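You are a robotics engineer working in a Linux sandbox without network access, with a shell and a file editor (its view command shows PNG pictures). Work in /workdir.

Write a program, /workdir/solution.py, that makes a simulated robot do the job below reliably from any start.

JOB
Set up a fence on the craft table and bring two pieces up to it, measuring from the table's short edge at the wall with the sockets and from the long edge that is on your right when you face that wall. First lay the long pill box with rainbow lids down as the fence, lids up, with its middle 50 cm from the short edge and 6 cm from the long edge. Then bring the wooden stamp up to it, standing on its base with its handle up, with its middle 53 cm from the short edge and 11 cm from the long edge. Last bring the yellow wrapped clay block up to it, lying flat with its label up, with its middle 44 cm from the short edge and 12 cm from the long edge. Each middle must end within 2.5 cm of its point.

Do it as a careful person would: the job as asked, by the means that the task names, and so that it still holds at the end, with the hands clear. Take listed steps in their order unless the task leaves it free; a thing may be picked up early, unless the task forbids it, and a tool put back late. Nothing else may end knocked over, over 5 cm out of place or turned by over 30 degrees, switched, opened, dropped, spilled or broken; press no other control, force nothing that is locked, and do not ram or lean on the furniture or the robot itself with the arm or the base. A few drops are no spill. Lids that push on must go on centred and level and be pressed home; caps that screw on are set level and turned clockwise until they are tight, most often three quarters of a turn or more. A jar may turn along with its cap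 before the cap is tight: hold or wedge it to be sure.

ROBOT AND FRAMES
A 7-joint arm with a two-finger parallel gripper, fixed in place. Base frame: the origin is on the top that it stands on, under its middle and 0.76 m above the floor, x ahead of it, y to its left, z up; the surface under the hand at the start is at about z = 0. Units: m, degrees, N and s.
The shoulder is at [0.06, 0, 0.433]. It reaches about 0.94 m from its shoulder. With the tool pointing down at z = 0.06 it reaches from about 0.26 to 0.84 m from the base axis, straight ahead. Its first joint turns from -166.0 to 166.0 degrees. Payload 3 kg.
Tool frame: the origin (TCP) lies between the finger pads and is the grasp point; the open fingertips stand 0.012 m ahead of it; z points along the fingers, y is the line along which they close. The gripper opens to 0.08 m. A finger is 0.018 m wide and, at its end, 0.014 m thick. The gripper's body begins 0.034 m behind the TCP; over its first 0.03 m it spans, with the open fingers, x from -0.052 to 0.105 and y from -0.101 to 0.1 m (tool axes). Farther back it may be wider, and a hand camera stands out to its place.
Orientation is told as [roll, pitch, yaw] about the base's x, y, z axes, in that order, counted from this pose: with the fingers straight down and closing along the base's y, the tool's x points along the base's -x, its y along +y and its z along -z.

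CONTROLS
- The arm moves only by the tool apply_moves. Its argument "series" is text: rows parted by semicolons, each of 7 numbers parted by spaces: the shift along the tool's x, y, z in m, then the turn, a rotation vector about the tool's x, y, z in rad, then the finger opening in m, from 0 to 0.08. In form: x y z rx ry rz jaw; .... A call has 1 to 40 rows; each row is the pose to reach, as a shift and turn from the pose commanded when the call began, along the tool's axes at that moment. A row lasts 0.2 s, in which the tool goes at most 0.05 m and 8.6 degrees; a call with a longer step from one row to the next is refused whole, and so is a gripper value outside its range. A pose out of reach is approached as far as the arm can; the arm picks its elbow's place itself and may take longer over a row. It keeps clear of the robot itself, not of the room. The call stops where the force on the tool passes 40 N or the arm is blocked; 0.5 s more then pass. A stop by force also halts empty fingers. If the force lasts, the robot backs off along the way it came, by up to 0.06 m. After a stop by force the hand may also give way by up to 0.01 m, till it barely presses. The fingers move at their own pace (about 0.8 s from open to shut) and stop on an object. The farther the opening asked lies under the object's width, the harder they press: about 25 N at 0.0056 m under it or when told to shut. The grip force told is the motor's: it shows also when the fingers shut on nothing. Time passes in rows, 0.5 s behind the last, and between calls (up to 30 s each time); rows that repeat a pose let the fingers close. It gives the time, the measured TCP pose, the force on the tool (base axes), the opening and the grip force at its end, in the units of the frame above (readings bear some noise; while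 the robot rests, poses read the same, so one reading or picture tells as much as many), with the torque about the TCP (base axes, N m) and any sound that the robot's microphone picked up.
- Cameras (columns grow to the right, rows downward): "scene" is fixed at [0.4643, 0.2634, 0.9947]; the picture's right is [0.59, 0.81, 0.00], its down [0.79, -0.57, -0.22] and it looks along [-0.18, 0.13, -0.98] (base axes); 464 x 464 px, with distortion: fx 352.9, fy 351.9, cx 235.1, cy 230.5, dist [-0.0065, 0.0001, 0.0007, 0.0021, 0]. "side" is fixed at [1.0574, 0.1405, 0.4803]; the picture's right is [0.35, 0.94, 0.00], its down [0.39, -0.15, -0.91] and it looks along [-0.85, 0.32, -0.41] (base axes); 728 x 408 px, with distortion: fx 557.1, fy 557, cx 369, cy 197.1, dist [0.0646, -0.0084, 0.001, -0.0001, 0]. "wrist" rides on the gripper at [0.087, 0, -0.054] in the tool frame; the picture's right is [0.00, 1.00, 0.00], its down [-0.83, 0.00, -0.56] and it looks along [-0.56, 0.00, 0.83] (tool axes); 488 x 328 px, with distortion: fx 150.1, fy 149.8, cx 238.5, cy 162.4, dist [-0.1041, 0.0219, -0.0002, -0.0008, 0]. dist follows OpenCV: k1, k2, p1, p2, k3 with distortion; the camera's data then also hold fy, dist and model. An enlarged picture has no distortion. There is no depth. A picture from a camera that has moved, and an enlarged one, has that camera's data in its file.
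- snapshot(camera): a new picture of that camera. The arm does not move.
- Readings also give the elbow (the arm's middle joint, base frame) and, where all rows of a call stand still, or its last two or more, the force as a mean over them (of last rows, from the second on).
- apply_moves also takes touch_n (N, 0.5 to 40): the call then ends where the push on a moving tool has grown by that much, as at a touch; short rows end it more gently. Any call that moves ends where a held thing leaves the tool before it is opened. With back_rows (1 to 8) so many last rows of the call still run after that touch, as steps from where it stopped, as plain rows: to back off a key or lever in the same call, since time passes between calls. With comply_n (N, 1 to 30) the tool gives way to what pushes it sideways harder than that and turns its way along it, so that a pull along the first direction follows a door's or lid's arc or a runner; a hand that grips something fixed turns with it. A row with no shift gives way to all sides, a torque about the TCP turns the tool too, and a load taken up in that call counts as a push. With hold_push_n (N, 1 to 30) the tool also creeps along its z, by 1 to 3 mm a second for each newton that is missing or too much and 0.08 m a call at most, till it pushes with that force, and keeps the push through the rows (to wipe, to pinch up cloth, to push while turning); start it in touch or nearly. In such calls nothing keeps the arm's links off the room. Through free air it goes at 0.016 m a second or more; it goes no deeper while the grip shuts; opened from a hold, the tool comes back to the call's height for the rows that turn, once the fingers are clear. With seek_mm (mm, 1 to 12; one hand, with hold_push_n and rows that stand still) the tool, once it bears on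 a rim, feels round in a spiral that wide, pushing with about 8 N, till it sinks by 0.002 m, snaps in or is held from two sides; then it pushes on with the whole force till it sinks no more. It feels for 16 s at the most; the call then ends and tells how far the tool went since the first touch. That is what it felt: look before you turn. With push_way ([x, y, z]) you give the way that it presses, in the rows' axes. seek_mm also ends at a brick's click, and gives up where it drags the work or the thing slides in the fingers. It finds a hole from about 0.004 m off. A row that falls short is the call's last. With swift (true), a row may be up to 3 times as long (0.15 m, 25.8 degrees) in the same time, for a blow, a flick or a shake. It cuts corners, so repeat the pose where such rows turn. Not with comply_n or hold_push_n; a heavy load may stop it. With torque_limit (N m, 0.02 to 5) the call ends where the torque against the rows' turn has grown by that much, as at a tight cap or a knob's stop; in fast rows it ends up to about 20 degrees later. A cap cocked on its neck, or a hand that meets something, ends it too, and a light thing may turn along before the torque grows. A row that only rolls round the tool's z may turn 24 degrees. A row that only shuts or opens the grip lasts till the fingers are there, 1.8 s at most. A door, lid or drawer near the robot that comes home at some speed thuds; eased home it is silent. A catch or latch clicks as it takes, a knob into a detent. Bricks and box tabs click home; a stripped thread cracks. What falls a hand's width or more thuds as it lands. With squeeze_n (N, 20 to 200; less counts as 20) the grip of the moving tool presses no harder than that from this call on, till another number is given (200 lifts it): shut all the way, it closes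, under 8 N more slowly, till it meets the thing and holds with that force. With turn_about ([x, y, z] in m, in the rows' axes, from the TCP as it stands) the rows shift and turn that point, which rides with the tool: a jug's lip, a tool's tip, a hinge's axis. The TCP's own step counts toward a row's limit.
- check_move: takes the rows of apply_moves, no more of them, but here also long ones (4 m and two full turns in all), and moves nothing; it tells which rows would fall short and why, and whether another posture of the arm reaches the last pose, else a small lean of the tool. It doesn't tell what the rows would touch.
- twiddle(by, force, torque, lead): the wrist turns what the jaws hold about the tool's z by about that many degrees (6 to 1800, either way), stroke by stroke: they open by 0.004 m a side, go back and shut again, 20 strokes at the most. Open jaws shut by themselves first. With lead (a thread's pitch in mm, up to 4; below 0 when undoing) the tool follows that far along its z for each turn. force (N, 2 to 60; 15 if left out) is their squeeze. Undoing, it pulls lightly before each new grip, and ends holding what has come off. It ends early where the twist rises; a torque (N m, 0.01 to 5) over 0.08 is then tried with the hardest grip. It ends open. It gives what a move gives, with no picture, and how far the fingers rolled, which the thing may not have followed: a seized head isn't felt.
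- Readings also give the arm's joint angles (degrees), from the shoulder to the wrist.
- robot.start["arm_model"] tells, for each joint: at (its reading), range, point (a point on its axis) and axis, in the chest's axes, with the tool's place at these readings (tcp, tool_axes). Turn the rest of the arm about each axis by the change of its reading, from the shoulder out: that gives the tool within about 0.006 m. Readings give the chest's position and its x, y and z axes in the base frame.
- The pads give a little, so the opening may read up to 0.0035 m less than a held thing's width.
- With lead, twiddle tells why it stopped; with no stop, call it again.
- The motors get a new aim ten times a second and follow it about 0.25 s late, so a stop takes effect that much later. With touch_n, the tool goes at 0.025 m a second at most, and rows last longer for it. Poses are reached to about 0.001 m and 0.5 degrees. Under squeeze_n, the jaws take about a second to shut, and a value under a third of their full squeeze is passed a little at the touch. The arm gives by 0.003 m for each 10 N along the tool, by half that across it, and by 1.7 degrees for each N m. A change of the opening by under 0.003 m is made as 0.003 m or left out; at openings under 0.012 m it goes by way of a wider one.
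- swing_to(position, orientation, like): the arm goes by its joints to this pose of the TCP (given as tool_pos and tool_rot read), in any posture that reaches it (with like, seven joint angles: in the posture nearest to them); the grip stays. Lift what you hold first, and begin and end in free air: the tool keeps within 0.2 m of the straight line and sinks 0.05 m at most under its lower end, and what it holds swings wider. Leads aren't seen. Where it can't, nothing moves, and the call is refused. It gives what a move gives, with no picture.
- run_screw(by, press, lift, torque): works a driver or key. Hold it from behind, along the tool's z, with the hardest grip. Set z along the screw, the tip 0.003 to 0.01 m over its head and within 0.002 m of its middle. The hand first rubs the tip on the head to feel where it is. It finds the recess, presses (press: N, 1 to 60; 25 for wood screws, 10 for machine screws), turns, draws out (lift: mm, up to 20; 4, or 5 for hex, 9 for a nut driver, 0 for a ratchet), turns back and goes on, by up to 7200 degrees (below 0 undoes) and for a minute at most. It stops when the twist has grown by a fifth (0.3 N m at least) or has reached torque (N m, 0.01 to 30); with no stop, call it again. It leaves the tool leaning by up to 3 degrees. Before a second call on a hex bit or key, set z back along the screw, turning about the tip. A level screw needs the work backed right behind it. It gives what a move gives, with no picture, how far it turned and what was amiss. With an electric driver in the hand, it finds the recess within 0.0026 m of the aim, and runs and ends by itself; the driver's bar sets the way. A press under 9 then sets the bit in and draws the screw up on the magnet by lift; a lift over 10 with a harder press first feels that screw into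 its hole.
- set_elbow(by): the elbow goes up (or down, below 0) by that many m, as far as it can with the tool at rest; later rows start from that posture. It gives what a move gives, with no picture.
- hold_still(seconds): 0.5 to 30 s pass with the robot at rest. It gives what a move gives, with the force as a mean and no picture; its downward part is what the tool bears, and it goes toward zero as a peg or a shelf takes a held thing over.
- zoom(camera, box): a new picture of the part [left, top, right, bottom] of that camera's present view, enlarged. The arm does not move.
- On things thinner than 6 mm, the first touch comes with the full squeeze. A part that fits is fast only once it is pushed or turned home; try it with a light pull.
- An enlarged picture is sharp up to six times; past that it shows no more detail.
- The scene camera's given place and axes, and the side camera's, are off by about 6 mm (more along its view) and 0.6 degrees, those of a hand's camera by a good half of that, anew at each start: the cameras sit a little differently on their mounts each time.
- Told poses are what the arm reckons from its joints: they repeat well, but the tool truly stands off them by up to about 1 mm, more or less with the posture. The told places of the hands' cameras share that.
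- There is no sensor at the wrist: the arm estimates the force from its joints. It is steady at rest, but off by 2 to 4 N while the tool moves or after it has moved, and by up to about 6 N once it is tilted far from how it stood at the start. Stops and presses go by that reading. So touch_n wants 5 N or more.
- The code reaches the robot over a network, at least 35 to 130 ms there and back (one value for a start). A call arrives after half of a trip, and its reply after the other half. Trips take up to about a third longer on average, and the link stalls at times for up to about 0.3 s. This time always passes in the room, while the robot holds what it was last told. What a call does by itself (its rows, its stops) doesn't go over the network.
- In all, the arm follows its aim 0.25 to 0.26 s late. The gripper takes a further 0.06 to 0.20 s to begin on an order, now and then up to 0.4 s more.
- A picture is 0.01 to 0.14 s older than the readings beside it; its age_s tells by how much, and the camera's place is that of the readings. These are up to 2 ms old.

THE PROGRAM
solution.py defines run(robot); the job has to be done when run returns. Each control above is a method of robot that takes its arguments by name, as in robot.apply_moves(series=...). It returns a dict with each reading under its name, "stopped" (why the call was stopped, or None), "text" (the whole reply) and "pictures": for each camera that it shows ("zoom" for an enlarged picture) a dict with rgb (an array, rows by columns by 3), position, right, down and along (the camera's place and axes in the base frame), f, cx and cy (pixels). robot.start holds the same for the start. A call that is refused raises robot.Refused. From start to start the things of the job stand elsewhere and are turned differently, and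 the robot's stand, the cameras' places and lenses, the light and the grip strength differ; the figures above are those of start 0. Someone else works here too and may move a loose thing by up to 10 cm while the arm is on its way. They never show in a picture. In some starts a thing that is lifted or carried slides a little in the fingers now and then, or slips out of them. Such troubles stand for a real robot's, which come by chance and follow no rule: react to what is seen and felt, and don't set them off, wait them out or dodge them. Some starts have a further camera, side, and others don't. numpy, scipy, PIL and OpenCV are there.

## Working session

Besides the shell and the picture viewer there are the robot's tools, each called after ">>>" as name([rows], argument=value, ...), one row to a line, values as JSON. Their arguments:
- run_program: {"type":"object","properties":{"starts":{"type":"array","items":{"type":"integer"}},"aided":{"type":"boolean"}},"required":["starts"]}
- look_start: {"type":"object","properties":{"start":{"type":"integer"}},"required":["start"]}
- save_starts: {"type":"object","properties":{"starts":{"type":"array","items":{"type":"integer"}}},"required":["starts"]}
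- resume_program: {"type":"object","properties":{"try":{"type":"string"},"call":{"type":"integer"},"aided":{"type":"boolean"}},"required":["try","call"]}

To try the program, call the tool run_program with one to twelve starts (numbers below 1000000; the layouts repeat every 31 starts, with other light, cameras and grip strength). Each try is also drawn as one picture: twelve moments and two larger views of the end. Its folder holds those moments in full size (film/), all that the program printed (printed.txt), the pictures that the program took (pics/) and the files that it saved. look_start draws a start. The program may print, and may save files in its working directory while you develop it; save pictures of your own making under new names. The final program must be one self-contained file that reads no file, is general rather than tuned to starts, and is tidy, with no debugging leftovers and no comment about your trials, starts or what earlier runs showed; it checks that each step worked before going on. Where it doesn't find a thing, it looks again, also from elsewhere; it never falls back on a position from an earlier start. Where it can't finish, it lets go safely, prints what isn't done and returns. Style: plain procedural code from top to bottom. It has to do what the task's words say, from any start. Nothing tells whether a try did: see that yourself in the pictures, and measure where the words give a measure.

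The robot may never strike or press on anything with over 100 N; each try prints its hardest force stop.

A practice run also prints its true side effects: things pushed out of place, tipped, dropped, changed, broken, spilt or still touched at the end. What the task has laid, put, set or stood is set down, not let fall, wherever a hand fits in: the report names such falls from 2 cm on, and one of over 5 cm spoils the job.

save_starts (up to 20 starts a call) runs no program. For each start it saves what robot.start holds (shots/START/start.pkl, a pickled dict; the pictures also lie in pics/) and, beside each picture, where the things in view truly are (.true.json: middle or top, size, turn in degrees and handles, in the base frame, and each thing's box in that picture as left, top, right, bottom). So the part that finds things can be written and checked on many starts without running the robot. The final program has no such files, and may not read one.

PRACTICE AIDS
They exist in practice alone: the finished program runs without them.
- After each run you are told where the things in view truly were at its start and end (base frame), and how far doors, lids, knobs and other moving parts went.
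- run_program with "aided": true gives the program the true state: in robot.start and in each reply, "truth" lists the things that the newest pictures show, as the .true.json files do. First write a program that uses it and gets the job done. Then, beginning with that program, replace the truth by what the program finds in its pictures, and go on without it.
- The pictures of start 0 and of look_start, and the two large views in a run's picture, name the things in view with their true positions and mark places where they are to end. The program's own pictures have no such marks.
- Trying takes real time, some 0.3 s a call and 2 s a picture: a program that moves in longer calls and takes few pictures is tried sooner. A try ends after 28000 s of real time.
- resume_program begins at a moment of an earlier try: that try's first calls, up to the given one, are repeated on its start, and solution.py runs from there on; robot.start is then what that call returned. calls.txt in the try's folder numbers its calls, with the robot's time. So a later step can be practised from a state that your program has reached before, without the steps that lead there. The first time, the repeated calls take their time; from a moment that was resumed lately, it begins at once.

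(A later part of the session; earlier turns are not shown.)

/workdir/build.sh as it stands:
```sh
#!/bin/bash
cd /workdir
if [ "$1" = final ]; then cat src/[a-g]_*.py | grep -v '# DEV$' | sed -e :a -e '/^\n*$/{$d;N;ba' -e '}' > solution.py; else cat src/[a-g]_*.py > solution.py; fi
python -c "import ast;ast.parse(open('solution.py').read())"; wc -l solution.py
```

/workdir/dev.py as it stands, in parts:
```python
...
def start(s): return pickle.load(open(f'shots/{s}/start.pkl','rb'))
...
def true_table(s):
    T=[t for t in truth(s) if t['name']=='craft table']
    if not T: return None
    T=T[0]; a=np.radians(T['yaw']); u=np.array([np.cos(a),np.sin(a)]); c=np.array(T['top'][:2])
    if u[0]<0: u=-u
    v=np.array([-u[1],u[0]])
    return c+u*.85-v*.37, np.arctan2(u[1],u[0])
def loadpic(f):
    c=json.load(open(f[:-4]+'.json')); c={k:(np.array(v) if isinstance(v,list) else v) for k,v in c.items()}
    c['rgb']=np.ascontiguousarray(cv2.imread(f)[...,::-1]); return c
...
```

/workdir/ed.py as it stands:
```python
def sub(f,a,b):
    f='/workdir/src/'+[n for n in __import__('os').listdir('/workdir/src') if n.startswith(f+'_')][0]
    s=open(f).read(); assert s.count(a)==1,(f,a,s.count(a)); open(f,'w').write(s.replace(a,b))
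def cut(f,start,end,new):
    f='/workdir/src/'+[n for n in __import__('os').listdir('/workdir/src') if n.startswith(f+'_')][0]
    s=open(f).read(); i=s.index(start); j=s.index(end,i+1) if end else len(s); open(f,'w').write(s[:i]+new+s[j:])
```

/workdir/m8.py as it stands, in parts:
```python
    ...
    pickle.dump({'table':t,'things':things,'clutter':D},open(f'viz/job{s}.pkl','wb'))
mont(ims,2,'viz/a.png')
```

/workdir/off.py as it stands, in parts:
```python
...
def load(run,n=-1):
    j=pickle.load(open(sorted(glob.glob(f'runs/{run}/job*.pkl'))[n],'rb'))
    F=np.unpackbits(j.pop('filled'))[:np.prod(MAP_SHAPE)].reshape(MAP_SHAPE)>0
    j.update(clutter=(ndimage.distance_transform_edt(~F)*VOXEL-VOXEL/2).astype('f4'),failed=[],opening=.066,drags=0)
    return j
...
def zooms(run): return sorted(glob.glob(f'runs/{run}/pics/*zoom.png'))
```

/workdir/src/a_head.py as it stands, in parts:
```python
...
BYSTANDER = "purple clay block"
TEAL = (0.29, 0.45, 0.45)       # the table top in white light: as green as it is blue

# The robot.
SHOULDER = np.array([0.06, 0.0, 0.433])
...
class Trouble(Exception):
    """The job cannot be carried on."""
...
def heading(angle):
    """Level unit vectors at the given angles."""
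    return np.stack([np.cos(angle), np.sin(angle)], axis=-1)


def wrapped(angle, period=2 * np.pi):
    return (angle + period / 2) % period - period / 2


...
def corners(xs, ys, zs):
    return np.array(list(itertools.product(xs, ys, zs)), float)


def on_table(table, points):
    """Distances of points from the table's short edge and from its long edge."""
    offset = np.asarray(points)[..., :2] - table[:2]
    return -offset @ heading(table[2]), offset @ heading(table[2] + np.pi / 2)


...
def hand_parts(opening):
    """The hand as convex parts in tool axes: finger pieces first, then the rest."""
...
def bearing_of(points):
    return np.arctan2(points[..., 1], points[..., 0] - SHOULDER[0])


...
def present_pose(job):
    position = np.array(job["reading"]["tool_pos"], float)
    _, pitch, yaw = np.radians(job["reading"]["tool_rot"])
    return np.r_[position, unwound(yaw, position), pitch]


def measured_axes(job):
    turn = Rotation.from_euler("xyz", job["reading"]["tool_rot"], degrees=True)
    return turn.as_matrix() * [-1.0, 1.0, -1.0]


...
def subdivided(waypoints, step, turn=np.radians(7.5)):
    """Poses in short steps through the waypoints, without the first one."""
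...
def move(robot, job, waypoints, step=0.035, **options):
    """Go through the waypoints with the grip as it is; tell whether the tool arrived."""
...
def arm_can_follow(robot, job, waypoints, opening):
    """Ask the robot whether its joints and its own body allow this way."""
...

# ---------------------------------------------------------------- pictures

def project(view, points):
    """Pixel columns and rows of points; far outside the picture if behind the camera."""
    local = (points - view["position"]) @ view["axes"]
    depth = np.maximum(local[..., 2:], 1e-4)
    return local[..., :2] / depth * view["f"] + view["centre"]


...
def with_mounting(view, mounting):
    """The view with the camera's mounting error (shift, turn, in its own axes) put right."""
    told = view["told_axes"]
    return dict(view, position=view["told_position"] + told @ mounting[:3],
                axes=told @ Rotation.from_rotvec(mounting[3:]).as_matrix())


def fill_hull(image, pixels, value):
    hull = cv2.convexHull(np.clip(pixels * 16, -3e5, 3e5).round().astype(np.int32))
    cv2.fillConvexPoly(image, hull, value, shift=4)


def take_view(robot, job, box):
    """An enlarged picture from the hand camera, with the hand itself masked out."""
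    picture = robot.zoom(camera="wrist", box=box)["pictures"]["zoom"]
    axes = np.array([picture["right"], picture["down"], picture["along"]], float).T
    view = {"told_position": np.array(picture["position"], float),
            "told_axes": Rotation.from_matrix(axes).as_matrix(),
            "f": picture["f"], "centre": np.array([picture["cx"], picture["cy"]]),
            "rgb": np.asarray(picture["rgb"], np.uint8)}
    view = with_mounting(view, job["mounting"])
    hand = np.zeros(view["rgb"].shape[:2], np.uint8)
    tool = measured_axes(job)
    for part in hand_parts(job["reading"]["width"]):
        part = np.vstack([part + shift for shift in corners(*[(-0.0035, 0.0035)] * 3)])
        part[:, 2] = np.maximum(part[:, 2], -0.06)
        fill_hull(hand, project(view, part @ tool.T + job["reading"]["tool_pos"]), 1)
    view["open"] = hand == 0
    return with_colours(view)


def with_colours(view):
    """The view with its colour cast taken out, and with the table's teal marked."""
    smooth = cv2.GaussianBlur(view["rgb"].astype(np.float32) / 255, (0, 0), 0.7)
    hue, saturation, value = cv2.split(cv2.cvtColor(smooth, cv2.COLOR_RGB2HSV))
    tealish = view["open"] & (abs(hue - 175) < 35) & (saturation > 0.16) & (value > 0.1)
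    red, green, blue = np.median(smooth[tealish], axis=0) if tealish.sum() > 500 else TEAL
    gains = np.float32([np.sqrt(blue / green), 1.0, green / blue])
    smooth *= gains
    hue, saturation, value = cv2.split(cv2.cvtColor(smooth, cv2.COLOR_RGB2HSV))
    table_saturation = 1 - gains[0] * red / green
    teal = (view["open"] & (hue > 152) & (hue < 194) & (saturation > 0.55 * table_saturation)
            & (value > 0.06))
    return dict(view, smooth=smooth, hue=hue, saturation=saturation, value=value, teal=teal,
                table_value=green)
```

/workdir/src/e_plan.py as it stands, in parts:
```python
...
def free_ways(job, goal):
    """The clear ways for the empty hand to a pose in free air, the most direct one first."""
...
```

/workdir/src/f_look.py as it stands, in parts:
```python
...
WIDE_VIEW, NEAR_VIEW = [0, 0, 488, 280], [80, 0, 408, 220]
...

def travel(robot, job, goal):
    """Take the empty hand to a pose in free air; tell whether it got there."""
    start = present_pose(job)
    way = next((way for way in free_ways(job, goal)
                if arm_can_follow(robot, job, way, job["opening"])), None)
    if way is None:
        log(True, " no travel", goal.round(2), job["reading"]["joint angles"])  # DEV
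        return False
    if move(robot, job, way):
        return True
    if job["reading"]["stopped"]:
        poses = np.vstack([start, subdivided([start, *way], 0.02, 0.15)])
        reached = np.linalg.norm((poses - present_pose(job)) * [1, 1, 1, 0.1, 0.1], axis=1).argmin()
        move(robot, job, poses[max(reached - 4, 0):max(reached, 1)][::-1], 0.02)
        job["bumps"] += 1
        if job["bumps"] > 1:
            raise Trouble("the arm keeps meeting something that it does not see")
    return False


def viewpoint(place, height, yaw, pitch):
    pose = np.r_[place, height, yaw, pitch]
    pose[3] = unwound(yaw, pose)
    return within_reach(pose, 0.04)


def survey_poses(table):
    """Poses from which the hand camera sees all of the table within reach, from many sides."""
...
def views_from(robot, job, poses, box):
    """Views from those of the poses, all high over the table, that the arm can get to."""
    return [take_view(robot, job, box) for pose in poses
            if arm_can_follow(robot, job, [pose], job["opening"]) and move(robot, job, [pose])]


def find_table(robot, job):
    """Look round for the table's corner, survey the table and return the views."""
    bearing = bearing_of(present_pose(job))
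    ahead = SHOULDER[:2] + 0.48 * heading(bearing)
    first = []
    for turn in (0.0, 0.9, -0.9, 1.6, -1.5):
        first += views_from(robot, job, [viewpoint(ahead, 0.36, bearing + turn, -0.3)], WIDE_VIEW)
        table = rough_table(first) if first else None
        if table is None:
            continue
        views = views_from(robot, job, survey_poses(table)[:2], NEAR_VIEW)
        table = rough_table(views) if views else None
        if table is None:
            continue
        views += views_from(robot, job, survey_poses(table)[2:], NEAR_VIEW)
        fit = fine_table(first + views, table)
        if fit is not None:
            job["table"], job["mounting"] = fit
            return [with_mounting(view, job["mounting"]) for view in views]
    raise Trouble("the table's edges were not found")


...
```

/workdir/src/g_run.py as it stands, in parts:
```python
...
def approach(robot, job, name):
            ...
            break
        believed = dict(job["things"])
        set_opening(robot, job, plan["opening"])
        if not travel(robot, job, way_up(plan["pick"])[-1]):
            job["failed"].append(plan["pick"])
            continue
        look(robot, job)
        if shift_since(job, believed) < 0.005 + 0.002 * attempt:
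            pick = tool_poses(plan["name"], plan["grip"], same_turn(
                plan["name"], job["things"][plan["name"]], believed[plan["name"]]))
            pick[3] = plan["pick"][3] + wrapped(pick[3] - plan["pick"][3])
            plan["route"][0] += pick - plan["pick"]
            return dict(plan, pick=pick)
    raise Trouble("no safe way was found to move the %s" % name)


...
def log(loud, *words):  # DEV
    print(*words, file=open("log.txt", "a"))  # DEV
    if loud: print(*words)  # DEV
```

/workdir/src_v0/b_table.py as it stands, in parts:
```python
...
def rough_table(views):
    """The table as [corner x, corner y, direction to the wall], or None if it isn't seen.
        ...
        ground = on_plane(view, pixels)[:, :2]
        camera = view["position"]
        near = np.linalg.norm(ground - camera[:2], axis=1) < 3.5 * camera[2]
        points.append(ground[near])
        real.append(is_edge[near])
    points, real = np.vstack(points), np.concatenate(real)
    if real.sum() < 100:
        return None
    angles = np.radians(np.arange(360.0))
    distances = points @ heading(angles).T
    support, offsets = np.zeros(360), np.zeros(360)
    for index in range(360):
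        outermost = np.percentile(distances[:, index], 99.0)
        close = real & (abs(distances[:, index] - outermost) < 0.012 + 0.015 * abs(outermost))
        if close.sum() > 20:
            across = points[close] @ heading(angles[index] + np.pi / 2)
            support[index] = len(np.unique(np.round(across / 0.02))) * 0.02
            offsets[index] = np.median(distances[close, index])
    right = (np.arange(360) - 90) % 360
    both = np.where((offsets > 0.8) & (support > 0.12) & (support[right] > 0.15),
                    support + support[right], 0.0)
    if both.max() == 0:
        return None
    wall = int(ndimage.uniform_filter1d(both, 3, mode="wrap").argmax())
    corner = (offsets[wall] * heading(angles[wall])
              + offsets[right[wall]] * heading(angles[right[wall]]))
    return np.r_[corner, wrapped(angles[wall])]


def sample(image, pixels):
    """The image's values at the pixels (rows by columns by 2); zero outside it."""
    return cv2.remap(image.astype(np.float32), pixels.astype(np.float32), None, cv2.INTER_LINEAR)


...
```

>>> run_program(starts=[43,47,36])

```text
start 43: the program ran to its end; ended at 171 s after 112 calls; force stops 0; side effects: none; picture: runs/016_start43/film.png
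truly, at the start (base frame, m): pill box middle [0.231, 0.434, 0.011], turned 45.0 degrees; craft table top [0.007, 0.346, 0.0], turned 45.0 degrees; rubber stamp middle [0.323, 0.299, 0.039], turned 135.0 degrees; wrapped clay block middle [0.499, 0.623, 0.008], turned 68.0 degrees
truly, at the end (base frame, m): pill box middle [0.479, 0.37, 0.011], turned 45.0 degrees; craft table top [0.007, 0.346, 0.0], turned 45.0 degrees; rubber stamp middle [0.414, 0.389, 0.039], turned -132.0 degrees; wrapped clay block middle [0.467, 0.468, 0.008], turned 45.0 degrees; tuesday lid middle [0.443, 0.332, 0.024], turned to -0.0 degrees (shut 0.0, open 125.0); wednesday lid middle [0.461, 0.351, 0.024], turned to -0.0 degrees (shut 0.0, open 125.0); monday lid middle [0.425, 0.314, 0.024], turned to -0.0 degrees (shut 0.0, open 125.0); thursday lid middle [0.48, 0.369, 0.024], turned to -0.0 degrees (shut 0.0, open 125.0); friday lid middle [0.498, 0.388, 0.024], turned to -0.0 degrees (shut 0.0, open 125.0); saturday lid middle [0.516, 0.406, 0.024], turned to -0.0 degrees (shut 0.0, open 125.0); sunday lid middle [0.535, 0.425, 0.024], turned to -0.0 degrees (shut 0.0, open 125.0); glass eye middle [0.251, 0.551, 0.006], turned 85.0 degrees; glass eye middle [0.214, 0.521, 0.006], turned 45.0 degrees; glass eye middle [0.194, 0.529, 0.006], turned 125.0 degrees; glass eye middle [0.228, 0.571, 0.006], turned 165.0 degrees; finished eye tray middle [0.202, 0.562, 0.005], turned 45.0 degrees
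truly, parts that move: friday lid turns from 0 (shut) to 125 (open) degrees: -0 at the start, -0 to -0 on the way, -0 at the end; thursday lid turns from 0 (shut) to 125 (open) degrees: -0 at the start, -0 to -0 on the way, -0 at the end; saturday lid turns from 0 (shut) to 125 (open) degrees: -0 at the start, -0 to -0 on the way, -0 at the end; wednesday lid turns from 0 (shut) to 125 (open) degrees: -0 at the start, -0 to -0 on the way, -0 at the end; sunday lid turns from 0 (shut) to 125 (open) degrees: -0 at the start, -0 to -0 on the way, -0 at the end; tuesday lid turns from 0 (shut) to 125 (open) degrees: -0 at the start, -0 to -0 on the way, -0 at the end; monday lid turns from 0 (shut) to 125 (open) degrees: -0 at the start, -0 to -0 on the way, -0 at the end; mixer switch turns from -12 (shut) to 12 (open) degrees: -12 at the start, -12 to -12 on the way, -12 at the end
knocked 0
The stamp is no longer where it was.
[0.3528847  0.3364005  0.039      0.92399755 0.        ]
The stamp is no longer where it was.
 close stamp z 0.059 fit 0.74 sight 1.00 [-2.   0.   0.   4.9  0. ]
The pill box is 0.9 cm from its point.
The stamp is 0.1 cm from its point.
The yellow clay block is 0.9 cm from its point.

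start 47: the program ran to its end; ended at 185 s after 125 calls; force stops 3, the hardest at 46 N; side effects: none; picture: runs/016_start47/film.png
truly, at the start (base frame, m): pill box middle [0.294, 0.065, 0.011], turned 0.0 degrees; craft table top [0.2, 0.19, 0.0], turned 0.0 degrees; rubber stamp middle [0.661, 0.159, 0.039], turned 90.0 degrees; wrapped clay block middle [0.781, -0.1, 0.008], turned 0.0 degrees; thirty second key middle [0.55, 0.447, 0.075], slid to -0.0 (shut 0.0, open 0.002); sixty second key middle [0.6, 0.447, 0.075], slid to -0.0 (shut 0.0, open 0.002); clay offcut middle [0.445, 0.315, 0.002], turned 20.0 degrees; clay offcut middle [0.469, 0.335, 0.002], turned 90.0 degrees; glass eye middle [0.478, 0.244, 0.006], turned -120.0 degrees; glass eye middle [0.507, 0.25, 0.006], turned -80.0 degrees; glass eye middle [0.472, 0.222, 0.006], turned 160.0 degrees; uv lamp middle [0.575, 0.468, 0.037], turned 0.0 degrees; dial middle [0.63, 0.26, 0.048], turned to 0.0 degrees (shut 0.0, open 355.0); glass eye middle [0.502, 0.217, 0.006], turned -160.0 degrees; uv lamp tray middle [0.575, 0.432, 0.02], slid to 0.0 (shut 0.0, open 0.095); finished eye tray middle [0.49, 0.205, 0.005], turned 0.0 degrees
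truly, at the end (base frame, m): pill box middle [0.551, -0.123, 0.011], turned 0.0 degrees; craft table top [0.2, 0.19, 0.0], turned 0.0 degrees; rubber stamp middle [0.52, -0.068, 0.039], turned 178.0 degrees; wrapped clay block middle [0.611, -0.055, 0.008], turned -15.0 degrees; tuesday lid middle [0.499, -0.124, 0.024], turned to -0.0 degrees (shut 0.0, open 125.0); wednesday lid middle [0.525, -0.124, 0.024], turned to -0.0 degrees (shut 0.0, open 125.0); monday lid middle [0.473, -0.124, 0.024], turned to -0.0 degrees (shut 0.0, open 125.0); thursday lid middle [0.551, -0.124, 0.024], turned to -0.0 degrees (shut 0.0, open 125.0); friday lid middle [0.577, -0.124, 0.024], turned to -0.0 degrees (shut 0.0, open 125.0); saturday lid middle [0.603, -0.124, 0.024], turned to -0.0 degrees (shut 0.0, open 125.0); sunday lid middle [0.629, -0.124, 0.024], turned to -0.0 degrees (shut 0.0, open 125.0); glass eye middle [0.517, 0.162, 0.006], turned 40.0 degrees; glass eye middle [0.47, 0.167, 0.006], turned 0.0 degrees; wrapped clay block middle [0.368, 0.13, 0.008], turned 0.0 degrees; glass eye middle [0.461, 0.187, 0.006], turned 80.0 degrees; glass eye middle [0.515, 0.193, 0.006], turned 120.0 degrees
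truly, parts that move: thirty second key slides from 0 (shut) to 2 (open) mm: -0 at the start, -0 to -0 on the way, -0 at the end; sixty second key slides from 0 (shut) to 2 (open) mm: -0 at the start, -0 to -0 on the way, -0 at the end; dial turns from 0 (shut) to 355 (open) degrees: 0 at the start, 0 to 0 on the way, 0 at the end; uv lamp tray slides from 0 (shut) to 95 (open) mm: 0 at the start, 0 to 0 on the way, 0 at the end; bottom right findings cabinet drawer slides from 0 (shut) to 125 (open) mm: 0 at the start, 0 to 0 on the way, 0 at the end; middle right findings cabinet drawer slides from 0 (shut) to 125 (open) mm: 0 at the start, 0 to 0 on the way, 0 at the end; top right findings cabinet drawer slides from 0 (shut) to 125 (open) mm: 0 at the start, 0 to 0 on the way, 0 at the end; mixer cup slides from 0 (shut) to 4 (open) mm: -0 at the start, -0 to -0 on the way, -0 at the end
 move short [-0.026  0.046 -0.021  0.031  0.181] stopped in row 3: the force on the tool passed its limit at  [16.1, 50.5, -24.7, 65.8, 35.5, 68.0, -82.0]
 move short [ 0.006  0.017 -0.018 -0.005 -0.016]  [97.3, -6.8, -52.1, 139.4, -34.0, 42.1, 81.9]
 move short [-0.026  0.052 -0.02   0.037  0.221] stopped in row 3: the force on the tool passed its limit at  [19.6, 50.7, -28.2, 66.8, 35.6, 66.9, -81.3]
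 move short [-0.027  0.052 -0.017  0.023  0.216] stopped in row 3: the force on the tool passed its limit at  [18.6, 49.9, -25.5, 66.8, 33.6, 66.5, -79.2]
knocked 308
The stamp is no longer where it was.
[0.60864379 0.15809346 0.039      0.41859878 0.        ]
The pill box is 0.3 cm from its point.
The stamp is 0.3 cm from its point.
The yellow clay block is 0.5 cm from its point.

start 36: the program ran to its end; ended at 145 s after 99 calls; force stops 0; side effects: none; picture: runs/016_start36/film.png
truly, at the start (base frame, m): pill box middle [0.396, 0.243, 0.011], turned 45.0 degrees; rubber stamp middle [0.251, 0.368, 0.039], turned 135.0 degrees; wrapped clay block middle [0.332, 0.445, 0.008], turned 78.0 degrees; saturday lid middle [0.433, 0.279, 0.024], turned to -0.0 degrees (shut 0.0, open 125.0); friday lid middle [0.415, 0.261, 0.024], turned to -0.0 degrees (shut 0.0, open 125.0); sunday lid middle [0.452, 0.298, 0.024], turned to -0.0 degrees (shut 0.0, open 125.0); thursday lid middle [0.397, 0.243, 0.024], turned to -0.0 degrees (shut 0.0, open 125.0); wednesday lid middle [0.378, 0.224, 0.024], turned to -0.0 degrees (shut 0.0, open 125.0); tuesday lid middle [0.36, 0.206, 0.024], turned to -0.0 degrees (shut 0.0, open 125.0); monday lid middle [0.342, 0.187, 0.024], turned to -0.0 degrees (shut 0.0, open 125.0); glass eye middle [0.25, 0.486, 0.006], turned 45.0 degrees; glass eye middle [0.286, 0.516, 0.006], turned 85.0 degrees; glass eye middle [0.229, 0.494, 0.006], turned 125.0 degrees; glass eye middle [0.264, 0.536, 0.006], turned 165.0 degrees; finished eye tray middle [0.237, 0.527, 0.005], turned 45.0 degrees; glass eye middle [0.237, 0.544, 0.006], turned -115.0 degrees
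truly, at the end (base frame, m): pill box middle [0.508, 0.334, 0.011], turned 45.0 degrees; rubber stamp middle [0.445, 0.347, 0.039], turned -135.0 degrees; wrapped clay block middle [0.502, 0.424, 0.008], turned 30.0 degrees; tuesday lid middle [0.472, 0.297, 0.024], turned to -0.0 degrees (shut 0.0, open 125.0); wednesday lid middle [0.49, 0.315, 0.024], turned to -0.0 degrees (shut 0.0, open 125.0); monday lid middle [0.453, 0.278, 0.024], turned to -0.0 degrees (shut 0.0, open 125.0); thursday lid middle [0.509, 0.333, 0.024], turned to -0.0 degrees (shut 0.0, open 125.0); friday lid middle [0.527, 0.352, 0.024], turned to -0.0 degrees (shut 0.0, open 125.0); saturday lid middle [0.546, 0.37, 0.024], turned to -0.0 degrees (shut 0.0, open 125.0); sunday lid middle [0.564, 0.388, 0.024], turned to -0.0 degrees (shut 0.0, open 125.0); glass eye middle [0.286, 0.516, 0.006], turned 85.0 degrees; glass eye middle [0.25, 0.486, 0.006], turned 45.0 degrees; glass eye middle [0.229, 0.494, 0.006], turned 125.0 degrees; glass eye middle [0.264, 0.536, 0.006], turned 165.0 degrees; finished eye tray middle [0.237, 0.527, 0.005], turned 45.0 degrees; glass eye middle [0.237, 0.544, 0.006], turned -115.0 degrees
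truly, parts that move: saturday lid turns from 0 (shut) to 125 (open) degrees: -0 at the start, -0 to -0 on the way, -0 at the end; friday lid turns from 0 (shut) to 125 (open) degrees: -0 at the start, -0 to -0 on the way, -0 at the end; sunday lid turns from 0 (shut) to 125 (open) degrees: -0 at the start, -0 to -0 on the way, -0 at the end; thursday lid turns from 0 (shut) to 125 (open) degrees: -0 at the start, -0 to -0 on the way, -0 at the end; wednesday lid turns from 0 (shut) to 125 (open) degrees: -0 at the start, -0 to -0 on the way, -0 at the end; tuesday lid turns from 0 (shut) to 125 (open) degrees: -0 at the start, -0 to -0 on the way, -0 at the end; monday lid turns from 0 (shut) to 125 (open) degrees: -0 at the start, -0 to -0 on the way, -0 at the end; mixer switch turns from -12 (shut) to 12 (open) degrees: -12 at the start, -12 to -12 on the way, -12 at the end
knocked 0
The stamp is no longer where it was.
[0.21556698 0.32743885 0.039      0.92539755 0.        ]
The pill box is 0.4 cm from its point.
The stamp is 0.3 cm from its point.
The yellow clay block is 0.3 cm from its point.
```

```bash
cd /workdir && cut -c1-150 runs/016_start47/calls.txt | head -60; cat runs/016_start47/log.txt | head; python - <<'E'
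from off import *
z=zooms('016_start47')[:12]
ims=[cv2.resize(cv2.imread(f),(366,245)) for f in z]
for f,im in zip(z,ims): cv2.putText(im,f[-12:-9],(5,20),0,.7,(0,0,255),2)
cv2.imwrite('viz/a.png',np.vstack([np.hstack(ims[i:i+4]) for i in (0,4,8)]))
E
```

```text
1 0.1 s check_move
2 2.1 s apply_moves
3 2.2 s zoom
4 2.5 s check_move
5 4.7 s apply_moves
6 4.8 s zoom
7 5.2 s check_move
8 8.8 s apply_moves
9 8.9 s zoom
10 9.1 s check_move
11 10.2 s apply_moves
12 10.3 s check_move
13 14.0 s apply_moves
14 14.2 s check_move
15 17.8 s apply_moves
16 17.9 s zoom
17 18.1 s check_move
18 19.1 s apply_moves
19 19.3 s check_move
20 22.9 s apply_moves
21 23.0 s zoom
22 23.4 s check_move
23 27.0 s apply_moves
24 27.1 s zoom
25 27.3 s check_move
26 28.4 s apply_moves
27 28.6 s check_move
28 32.9 s apply_moves
29 33.0 s zoom
30 33.4 s check_move
31 36.4 s apply_moves
32 36.5 s zoom
33 36.7 s check_move
34 38.3 s apply_moves
35 38.4 s zoom
36 38.7 s check_move
37 41.1 s apply_moves
38 41.2 s zoom
39 41.3 s check_move
40 45.1 s apply_moves
41 45.3 s zoom
42 45.4 s check_move
43 49.4 s apply_moves
44 49.5 s zoom
45 49.7 s check_move
46 51.7 s apply_moves
47 51.8 s zoom
48 51.9 s check_move
49 54.2 s apply_moves
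50 54.3 s zoom
51 54.4 s check_move
52 58.0 s apply_moves
53 58.2 s zoom
54 58.3 s check_move
55 60.3 s apply_moves
56 60.4 s zoom
57 74.4 s apply_moves
58 74.5 s check_move
59 77.2 s apply_moves
60 81.2 s apply_moves
 move short [-0.026  0.046 -0.021  0.031  0.181] stopped in row 3: the force on the tool passed its limit at  [16.1, 50.5, -24.7, 65.8, 35.5, 68.0, -82.0]
 move short [ 0.006  0.017 -0.018 -0.005 -0.016]  [97.3, -6.8, -52.1, 139.4, -34.0, 42.1, 81.9]
 move short [-0.026  0.052 -0.02   0.037  0.221] stopped in row 3: the force on the tool passed its limit at  [19.6, 50.7, -28.2, 66.8, 35.6, 66.9, -81.3]
 move short [-0.027  0.052 -0.017  0.023  0.216] stopped in row 3: the force on the tool passed its limit at  [18.6, 49.9, -25.5, 66.8, 33.6, 66.5, -79.2]
pill b F c2 from 0.756 0.244 off0.010 pit8 yaw -0>0 op 0.074 to 0.500 0.056 lift 0.025 2
 feel left -0.0005  [-0.9, 1.1, 1.1]
 close pill b z 0.055 fit 0.76 sight 1.00 [ 0.5 -0.5  0.   0.3  0. ]
 feel left 0.0004  [-1.0, 1.4, -0.6]
 close pill b z 0.016 fit 0.81 sight 0.92 [-0.5  0.5  0.   0.4  0. ]
 grip 0.0418 33.3 [0.3, 0.6, 0.4] [127.1, -53.8, -144.0, 151.4, -107.0, 33.6, 84.6]
```

View /workdir/viz/a.png

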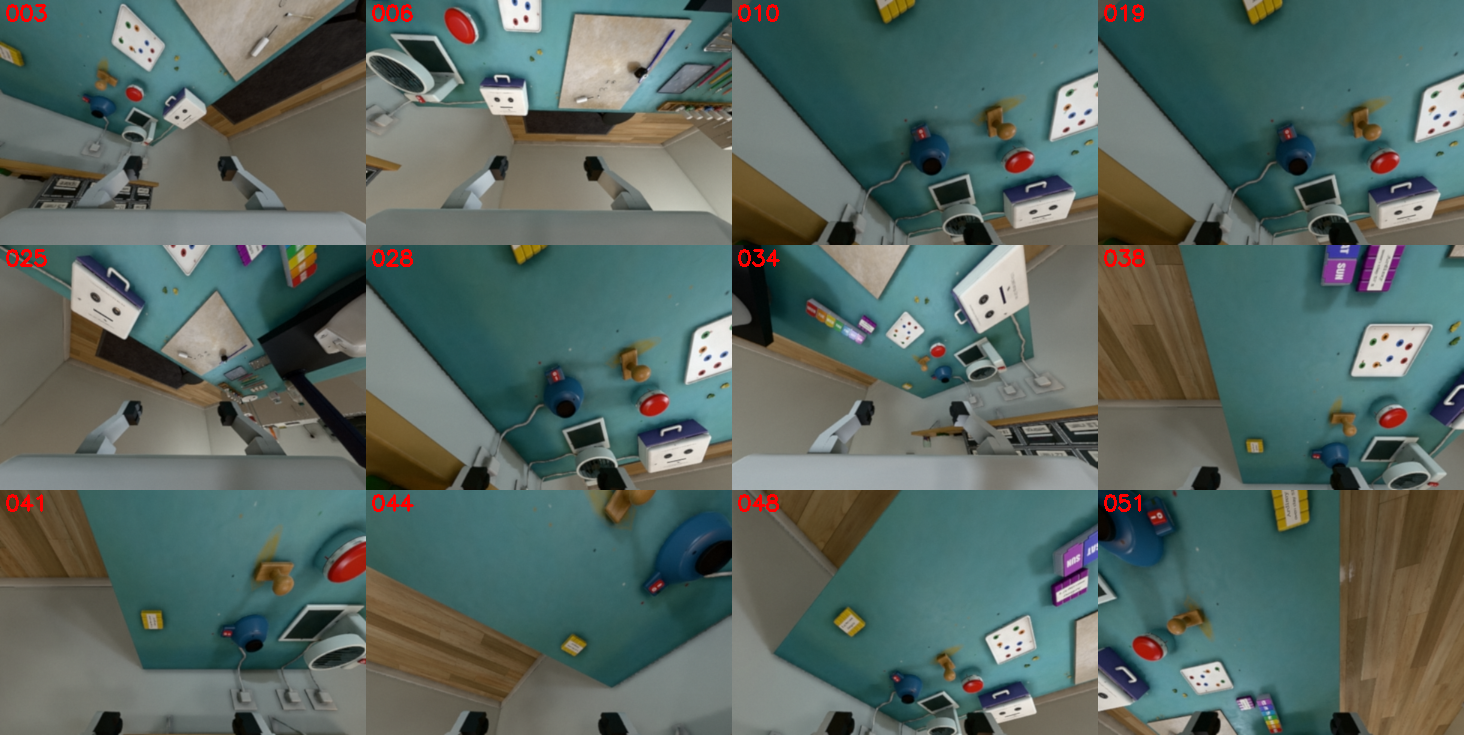

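```bash
cd /workdir && python - <<'E'
from off import *
ims=[]
for s in range(20):
    im=cv2.resize(start(s)['pictures']['scene']['rgb'][...,::-1],(280,280)); cv2.putText(im,str(s),(5,20),0,.7,(0,0,255),2); ims.append(im)
cv2.imwrite('viz/a.png',np.vstack([np.hstack(ims[i:i+5]) for i in (0,5,10,15)]))
for s in range(20):
    st=start(s); T=true_table(s)
    if T is None: print(s,'?'); continue
    tb=np.r_[T[0],T[1]]
    print(s,'a %.0f'%np.degrees(T[1]),'base uv %.2f %.2f'%on_table(tb,np.zeros(2)),'tool uv %.2f %.2f'%on_table(tb,np.array(st['tool_pos'])),'bear %.0f'%np.degrees(bearing_of(np.array(st['tool_pos']))-T[1]), list(st['pictures']))
E
```

```text
0 a 45 base uv 1.30 0.13 tool uv 0.85 0.32 bear 29 ['scene', 'wrist', 'side']
1 a 0 base uv 1.30 0.13 tool uv 0.74 0.10 bear -3 ['scene', 'wrist', 'side']
2 a 0 base uv 1.05 0.18 tool uv 0.65 0.44 bear 37 ['scene', 'wrist', 'side']
3 a 45 base uv 1.05 0.13 tool uv 0.66 0.37 bear 39 ['scene', 'wrist', 'side']
4 a 45 base uv 1.05 0.13 tool uv 0.60 0.42 bear 39 ['scene', 'wrist', 'side']
5 a 45 base uv 1.10 0.18 tool uv 0.55 0.19 bear 6 ['scene', 'wrist', 'side']
6 a -45 base uv 1.05 0.18 tool uv 0.64 0.43 bear 29 ['scene', 'wrist', 'side']
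7 a 0 base uv 1.00 0.13 tool uv 0.53 0.43 bear 36 ['scene', 'wrist', 'side']
8 a 0 base uv 1.20 0.13 tool uv 0.81 0.40 bear 38 ['scene', 'wrist', 'side']
9 a 45 base uv 1.15 0.18 tool uv 0.66 0.12 bear -3 ['scene', 'wrist', 'side']
10 ?
11 a 45 base uv 1.10 0.13 tool uv 0.67 0.15 bear 10 ['scene', 'wrist', 'side']
12 ?
13 a 45 base uv 1.05 0.23 tool uv 0.58 0.35 bear 21 ['scene', 'wrist', 'side']
14 a 0 base uv 1.20 0.13 tool uv 0.79 -0.13 bear -37 ['scene', 'wrist', 'side']
15 a 45 base uv 1.10 0.18 tool uv 0.65 0.19 bear 7 ['scene', 'wrist', 'side']
16 a 0 base uv 1.05 0.18 tool uv 0.51 0.27 bear 11 ['scene', 'wrist', 'side']
17 a 45 base uv 1.05 0.13 tool uv 0.61 -0.13 bear -29 ['scene', 'wrist', 'side']
18 a 0 base uv 1.15 0.18 tool uv 0.70 0.08 bear -15 ['scene', 'wrist', 'side']
19 a 45 base uv 1.10 0.18 tool uv 0.60 0.09 bear -6 ['scene', 'wrist', 'side']
```

View /workdir/viz/a.png

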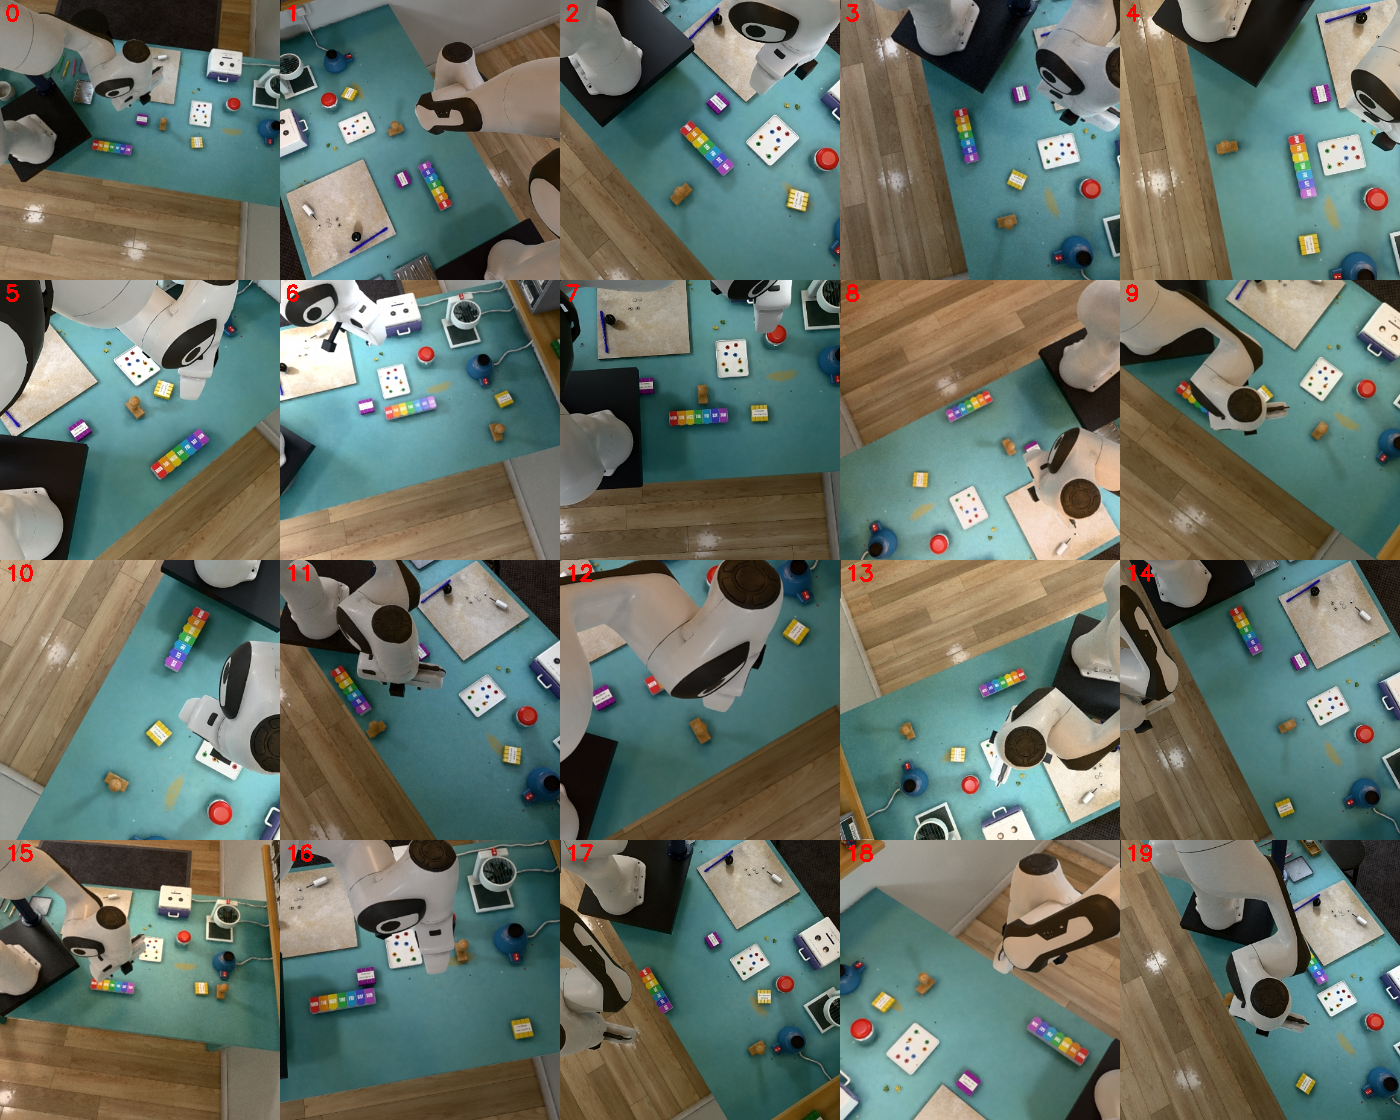

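```bash
cd /workdir && cat >> off.py <<'E'
CAM=np.array([[0,1,0],[-.83,0,-.56],[-.56,0,.83]]).T
def rawview(f,wrist=True,width=.08):
    c=loadpic(f); axes=Rotation.from_matrix(np.array([c['right'],c['down'],c['along']]).T).as_matrix()
    v={"told_position":c['position'],"told_axes":axes,"f":c['f'],"centre":np.array([c['cx'],c['cy']]),"rgb":c['rgb']}
    v=with_mounting(v,np.zeros(6)); hand=np.zeros(c['rgb'].shape[:2],np.uint8)
    if wrist:
        tool=axes@Rotation.from_matrix(CAM).as_matrix().T; pos=c['position']-tool@[.087,0,-.054]
        for part in hand_parts(width):
            part=np.vstack([part+s for s in corners(*[(-.0035,.0035)]*3)]); part[:,2]=np.maximum(part[:,2],-.06)
            fill_hull(hand,project(v,part@tool.T+pos),1)
    v['open']=hand==0
    return with_colours(v)
E
cat > t1.py <<'E'
from off import *
seen=set()
for run in sorted(glob.glob('runs/*'))[::-1]:
    run=run[5:]; s=int(run.split('start')[1])
    if s in seen or not glob.glob(f'runs/{run}/job*.pkl'): continue
    seen.add(s)
    T=pickle.load(open(sorted(glob.glob(f'runs/{run}/job*.pkl'))[0],'rb'))['table']
    sc=rawview(f'runs/{run}/pics/000_scene.png',False); Z=[rawview(f) for f in zooms(run)[:3]]
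    def d(t): return 'None' if t is None else '%4.0f %4.0f %5.1f'%(*(np.array(on_table(T,t))*1e3),np.degrees(t[2]-T[2]))
    print('%2d'%s,sc['rgb'].shape[:2],cv2.imread(f'runs/{run}/pics/000_wrist.png').shape[:2],*['| %-15s'%d(rough_table(v)) for v in (Z[:1],[sc],[sc,Z[0]],Z[:2],Z[1:3],[sc]+Z)])
E
python t1.py
```

```text
47 (464, 464) (328, 488) | None            | None            |   20   -6  -0.1 | -182  517  65.9 |   46  -33 -23.1 |    8   -6  -0.1
43 (464, 464) (328, 488) |  -17    0   2.9 | None            |   -9   -3   1.9 |   -9   -1   1.9 |   -0   -0  -0.1 |    6  -10  -1.1
36 (464, 464) (328, 488) |   16    8   0.0 | None            |   16  -17   0.0 |   16    7   0.0 |   11    7   0.0 |   11  -17   0.0
17 (464, 464) (328, 488) |  -23   10   5.0 |   29   -4   0.0 |   -3    3   3.0 |   -9    7   4.0 |    8    3   0.0 |    9    1   0.0
16 (464, 464) (328, 488) |    9    3  -0.2 |    5    7  -0.2 |    8    6  -0.2 |    7    2  -0.2 |    6    2  -0.2 |    6    3  -0.2
15 (464, 464) (328, 488) |    9    3   0.1 |   -2  -19   2.1 |   23  -46  -1.9 |   10    3   0.1 |    5    2   0.1 |   13  -28  -0.9
14 (464, 464) (328, 488) |  -13    4   3.9 | None            |  -12   10   3.9 |  -12    8   3.9 |    3   -0  -0.1 |    3   -1  -0.1
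13 (464, 464) (328, 488) |    8   -1  -1.0 |   28    5   0.0 |   27    5   0.0 |    7    2   0.0 |    4    1   0.0 |   10   -5  -1.0
12 (464, 464) (328, 488) |   24    2   0.1 | None            |   24    4   0.1 |   24    2   0.1 |   11    2   0.1 |   12    3   0.1
 9 (464, 464) (328, 488) |    9   -1  -0.0 |   54  -15  -0.0 |    9  -15  -0.0 |    9   -1  -0.0 |    5   -1  -0.0 |    5   -5  -0.0
 8 (464, 464) (328, 488) |    4   -8   0.0 | None            |    8   -7  -1.0 |    4   -4   0.0 |   12   -4   0.0 |   13  -12  -1.0
 5 (464, 464) (328, 488) |   10    3  -0.0 |   -8   -6  -0.0 |    2    8   1.0 |   10    3  -0.0 |    8    2  -0.0 |    0    9   1.0
 4 (464, 464) (328, 488) |   19   -4  -1.0 | None            |   15   -3   0.0 |   14    2   0.0 |    7    4   0.0 |    9    1   0.0
 3 (464, 464) (328, 488) |   17   -7  -1.0 | None            |   13   -0   0.0 |   12    3   0.0 |   16    4   0.0 |   15    3   0.0
11 (464, 464) (328, 488) |    1    4   0.1 | None            |    1   -1   0.1 |    1    4   0.1 |   -3    3   0.1 |   -3    3   0.1
 6 (464, 464) (328, 488) |   30    7  -0.9 |    9    7   0.1 |   12    7   0.1 |   26    6   0.1 |   20    6   0.1 |   19    7   0.1
 1 (464, 464) (328, 488) |   11   -1  -0.0 |  -17   34   1.0 |  -12   -1  -0.0 |   11   -1  -0.0 |   -0   -2  -0.0 |   -0   -2  -0.0
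 7 (464, 464) (328, 488) |    5    1   0.0 | None            |    5   -2   0.0 |    9    1   0.0 |    6    0   0.0 |    6   -0   0.0
19 (464, 464) (328, 488) |    5    2  -0.1 | None            |    5    2  -0.1 |    5    1  -0.1 |    7    1  -0.1 |    6    1  -0.1
18 (464, 464) (328, 488) |   12   10   0.8 |   -0   23   0.8 |   14    6  -0.2 |   12   10   0.8 |   13   -1  -0.2 |   13    0  -0.2
10 (464, 464) (328, 488) |    6    5  -0.0 | None            |   10    1  -1.0 |    4    3  -0.0 |    3    3  -0.0 |    7   -3  -1.0
 0 (464, 464) (328, 488) |   -1   -1   0.1 |  179    5   1.1 |   -0   -2   0.1 |   -0    1   0.1 |   -2    2   0.1 |   -2   -0   0.1
 2 (464, 464) (328, 488) |    7    4  -0.2 | None            |    7    4  -0.2 |    6    7   0.8 |   10   -2  -0.2 |   10   -1  -0.2
```

```bash
cd /workdir && cat > e1.py <<'E'
from ed import *
cut('b','    angles = np.radians(np.arange(360.0))','def sample(','''    angles = np.radians(np.arange(360.0))
    distances = points @ heading(angles).T
    outermost = np.percentile(distances, 99.0, axis=0)
    lengths, offsets = np.zeros(360), np.zeros(360)
    for index, limit in enumerate(outermost):
        close = real & (abs(distances[:, index] - limit) < 0.012 + 0.015 * abs(limit))
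        if close.sum() > 20:
            across = points[close] @ heading(angles[index] + np.pi / 2)
            lengths[index] = len(np.unique(np.round(across / 0.02))) * 0.02
            offsets[index] = np.median(distances[close, index])
    right, left = (np.arange(360) - 90) % 360, (np.arange(360) + 90) % 360
    possible = ((offsets > 0.8) & (lengths > 0.12) & (lengths[right] > 0.25)
                & (outermost[right] + outermost[left] < TABLE_WIDTH + 0.08))
    if not possible.any():
        return None
    scores = ndimage.uniform_filter1d(possible * (lengths + lengths[right]), 3, mode="wrap")
    wall = int((scores * possible).argmax())
    table = np.r_[offsets[wall] * heading(angles[wall])
                  + offsets[right[wall]] * heading(angles[right[wall]]), wrapped(angles[wall])]
    points = points[real & (np.minimum(*on_table(table, points)) < 0.04)]
    return optimize.least_squares(lambda guess: np.minimum(*on_table(guess, points)), table,
                                  loss="cauchy", f_scale=0.005).x


''')
sub('a','''TEAL = (0.29, 0.45, 0.45)       # the table top in white light: as green as it is blue
''','''
# The table.
TABLE_WIDTH = 0.74
TEAL = (0.29, 0.45, 0.45)       # its top in white light: as green as it is blue
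''')
cut('a','def take_view(','def with_colours(','''def plain_view(robot, camera, box):
    """An enlarged picture, which is free of distortion, with its camera's data."""
    picture = robot.zoom(camera=camera, box=box)["pictures"]["zoom"]
    axes = np.array([picture["right"], picture["down"], picture["along"]], float).T
    rgb = np.asarray(picture["rgb"], np.uint8)
    view = {"told_position": np.array(picture["position"], float),
            "told_axes": Rotation.from_matrix(axes).as_matrix(),
            "f": picture["f"], "centre": np.array([picture["cx"], picture["cy"]]),
            "rgb": rgb, "open": np.ones(rgb.shape[:2], bool)}
    return with_mounting(view, np.zeros(6))


def scene_view(robot):
    rows, columns = np.shape(robot.start["pictures"]["scene"]["rgb"])[:2]
    return with_colours(plain_view(robot, "scene", [0, 0, columns, rows]))


def take_view(robot, job, box):
    """A view from the hand camera, with the hand itself masked out."""
    view = with_mounting(plain_view(robot, "wrist", box), job["mounting"])
    hand = np.zeros(view["open"].shape, np.uint8)
    tool = measured_axes(job)
    for part in hand_parts(job["reading"]["width"]):
        part = np.vstack([part + shift for shift in corners(*[(-0.0035, 0.0035)] * 3)])
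        part[:, 2] = np.maximum(part[:, 2], -0.06)
        fill_hull(hand, project(view, part @ tool.T + job["reading"]["tool_pos"]), 1)
    return with_colours(dict(view, open=hand == 0))


''')
cut('f','def travel(','def viewpoint(','''def follow(robot, job, way):
    """Take the empty hand along a way in free air; back off if it meets anything."""
    start = present_pose(job)
    if move(robot, job, way):
        return True
    if job["reading"]["stopped"]:
        poses = np.vstack([start, subdivided([start, *way], 0.02, 0.15)])
        reached = np.linalg.norm((poses - present_pose(job)) * [1, 1, 1, 0.1, 0.1], axis=1).argmin()
        move(robot, job, poses[max(reached - 4, 0):max(reached, 1)][::-1], 0.02)
        job["bumps"] += 1
        if job["bumps"] > 1:
            raise Trouble("the arm keeps meeting something that it does not see")
    return False


def travel(robot, job, goal):
    """Take the empty hand to a pose by a clear way; tell whether it got there."""
    way = next((way for way in free_ways(job, goal)
                if arm_can_follow(robot, job, way, job["opening"])), None)
    log(way is None, " travel", way is not None, goal.round(2), job["reading"]["joint angles"])  # DEV
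    return way is not None and follow(robot, job, way)


''')
sub('f','and move(robot, job, [pose])]','and follow(robot, job, [pose])]')
cut('f','    bearing = bearing_of(present_pose(job))\n','        views += views_from','''    scene = scene_view(robot)
    bearing = bearing_of(present_pose(job))
    ahead = SHOULDER[:2] + 0.48 * heading(bearing)
    first = []
    for turn in (0.0, -0.9, 0.9, -1.5, 1.6):
        first += views_from(robot, job, [viewpoint(ahead, 0.36, bearing + turn, -0.3)], WIDE_VIEW)
        guess = rough_table([scene, *first])
        if guess is None:
            continue
        views = views_from(robot, job, survey_poses(guess)[:2], NEAR_VIEW)
        table = rough_table(views) if views else None
        if table is None or abs(wrapped(table[2] - guess[2])) > 0.15:
            continue
''')
E
python e1.py; ./build.sh; python t1.py
```

```text
1444 solution.py
47 (464, 464) (328, 488) | None            | None            |   20   -7  -0.2 | None            | None            |    7   -5  -0.1
43 (464, 464) (328, 488) |    3  -10  -0.3 | None            |    2    7  -0.2 |    3   -6  -0.5 |    0   -2  -0.3 |    3   -3  -0.6
36 (464, 464) (328, 488) |   18    6  -0.2 | None            |   16  -15   0.2 |   18    5  -0.1 |   10    5  -0.1 |   10    8   0.3
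17 (464, 464) (328, 488) |    9   -4  -0.1 |   31   -6  -0.3 |   12   -5  -0.2 |    9    1  -0.0 |    8    2  -0.0 |    8    1   0.1
16 (464, 464) (328, 488) |    9    4  -0.2 |    9    5  -0.4 |   10    3  -0.5 |    6    4  -0.0 |    5    3  -0.1 |    7    2  -0.4
15 (464, 464) (328, 488) |   11    1  -0.2 |   13  -21  -0.2 |   13  -21  -0.3 |   10    1  -0.1 |    6    0  -0.1 |    7    2   0.2
14 (464, 464) (328, 488) |    4   -8   0.0 | None            |    3   -6   0.2 |    2    1   0.4 |    2    1   0.1 |    0    1   0.5
13 (464, 464) (328, 488) |    5    4  -0.2 |   29    3  -0.2 |   28    3  -0.2 |    7    2  -0.0 |    6   -0  -0.2 |    7    1  -0.3
12 (464, 464) (328, 488) |   25   -0  -0.2 | None            |   25    1  -0.1 |   25    0  -0.1 |   11    1  -0.1 |   13    1  -0.1
 9 (464, 464) (328, 488) |   11   -5  -0.4 |   54  -15  -0.1 |    9  -14   0.0 |   11   -5  -0.4 |    6   -3  -0.2 |    7   -4  -0.3
 8 (464, 464) (328, 488) |    4   -9  -0.0 | None            |    4   14   0.2 |    6   -9  -0.4 |   12   -6  -0.1 |   11   -8  -0.5
 5 (464, 464) (328, 488) |   10    3  -0.1 |   -7   -7  -0.1 |    5    3   0.6 |    9    3   0.0 |    6    2   0.0 |    4    4   0.4
 4 (464, 464) (328, 488) |   16   -0  -0.2 | None            |   15   -4  -0.0 |   14   -1  -0.4 |    9    1  -0.3 |    9    1   0.1
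 3 (464, 464) (328, 488) |   12   -2   0.0 | None            |   12   -0   0.0 |   13    0  -0.2 |   15    5   0.2 |   13    4   0.2
11 (464, 464) (328, 488) |    3    2  -0.2 | None            |   -0    3   0.3 |    3    1  -0.4 |   -1    0  -0.3 |   -2    2  -0.1
 6 (464, 464) (328, 488) |   26   12   0.2 |    9    7   0.2 |   10    9   0.2 |   24    9   0.4 |   21    3  -0.2 |   20    5  -0.0
 1 (464, 464) (328, 488) |   11   -1  -0.0 |  -14   24   0.2 |  -14   23   0.2 |   11   -1   0.0 |    1   -2  -0.1 |   -1   -2  -0.1
 7 (464, 464) (328, 488) |    6   -0  -0.2 | None            |    5   -1   0.1 |    8    0  -0.0 |    8   -1  -0.2 |    6   -1   0.0
19 (464, 464) (328, 488) |    5    1  -0.2 | None            |    6   -1  -0.3 |    5    1  -0.1 |    6   -0  -0.2 |    6   -1  -0.3
18 (464, 464) (328, 488) |   14    6   0.4 |    0   18   0.2 |   12   17   0.3 |   14    6   0.4 |   10    3   0.2 |   11    5   0.2
10 (464, 464) (328, 488) |    7    3  -0.3 | None            |    6    9  -0.2 |    4    3  -0.1 |    3    2  -0.1 |    5    2  -0.4
 0 (464, 464) (328, 488) |    0   -6  -0.5 |  195   -2   0.1 |   -1   -3   0.0 |    0   -5  -0.4 |    0   -2  -0.2 |   -1   -2  -0.1
 2 (464, 464) (328, 488) | None            | None            |    7    3  -0.3 |    7    3   0.3 |    8    0   0.1 |   10   -1  -0.3
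```

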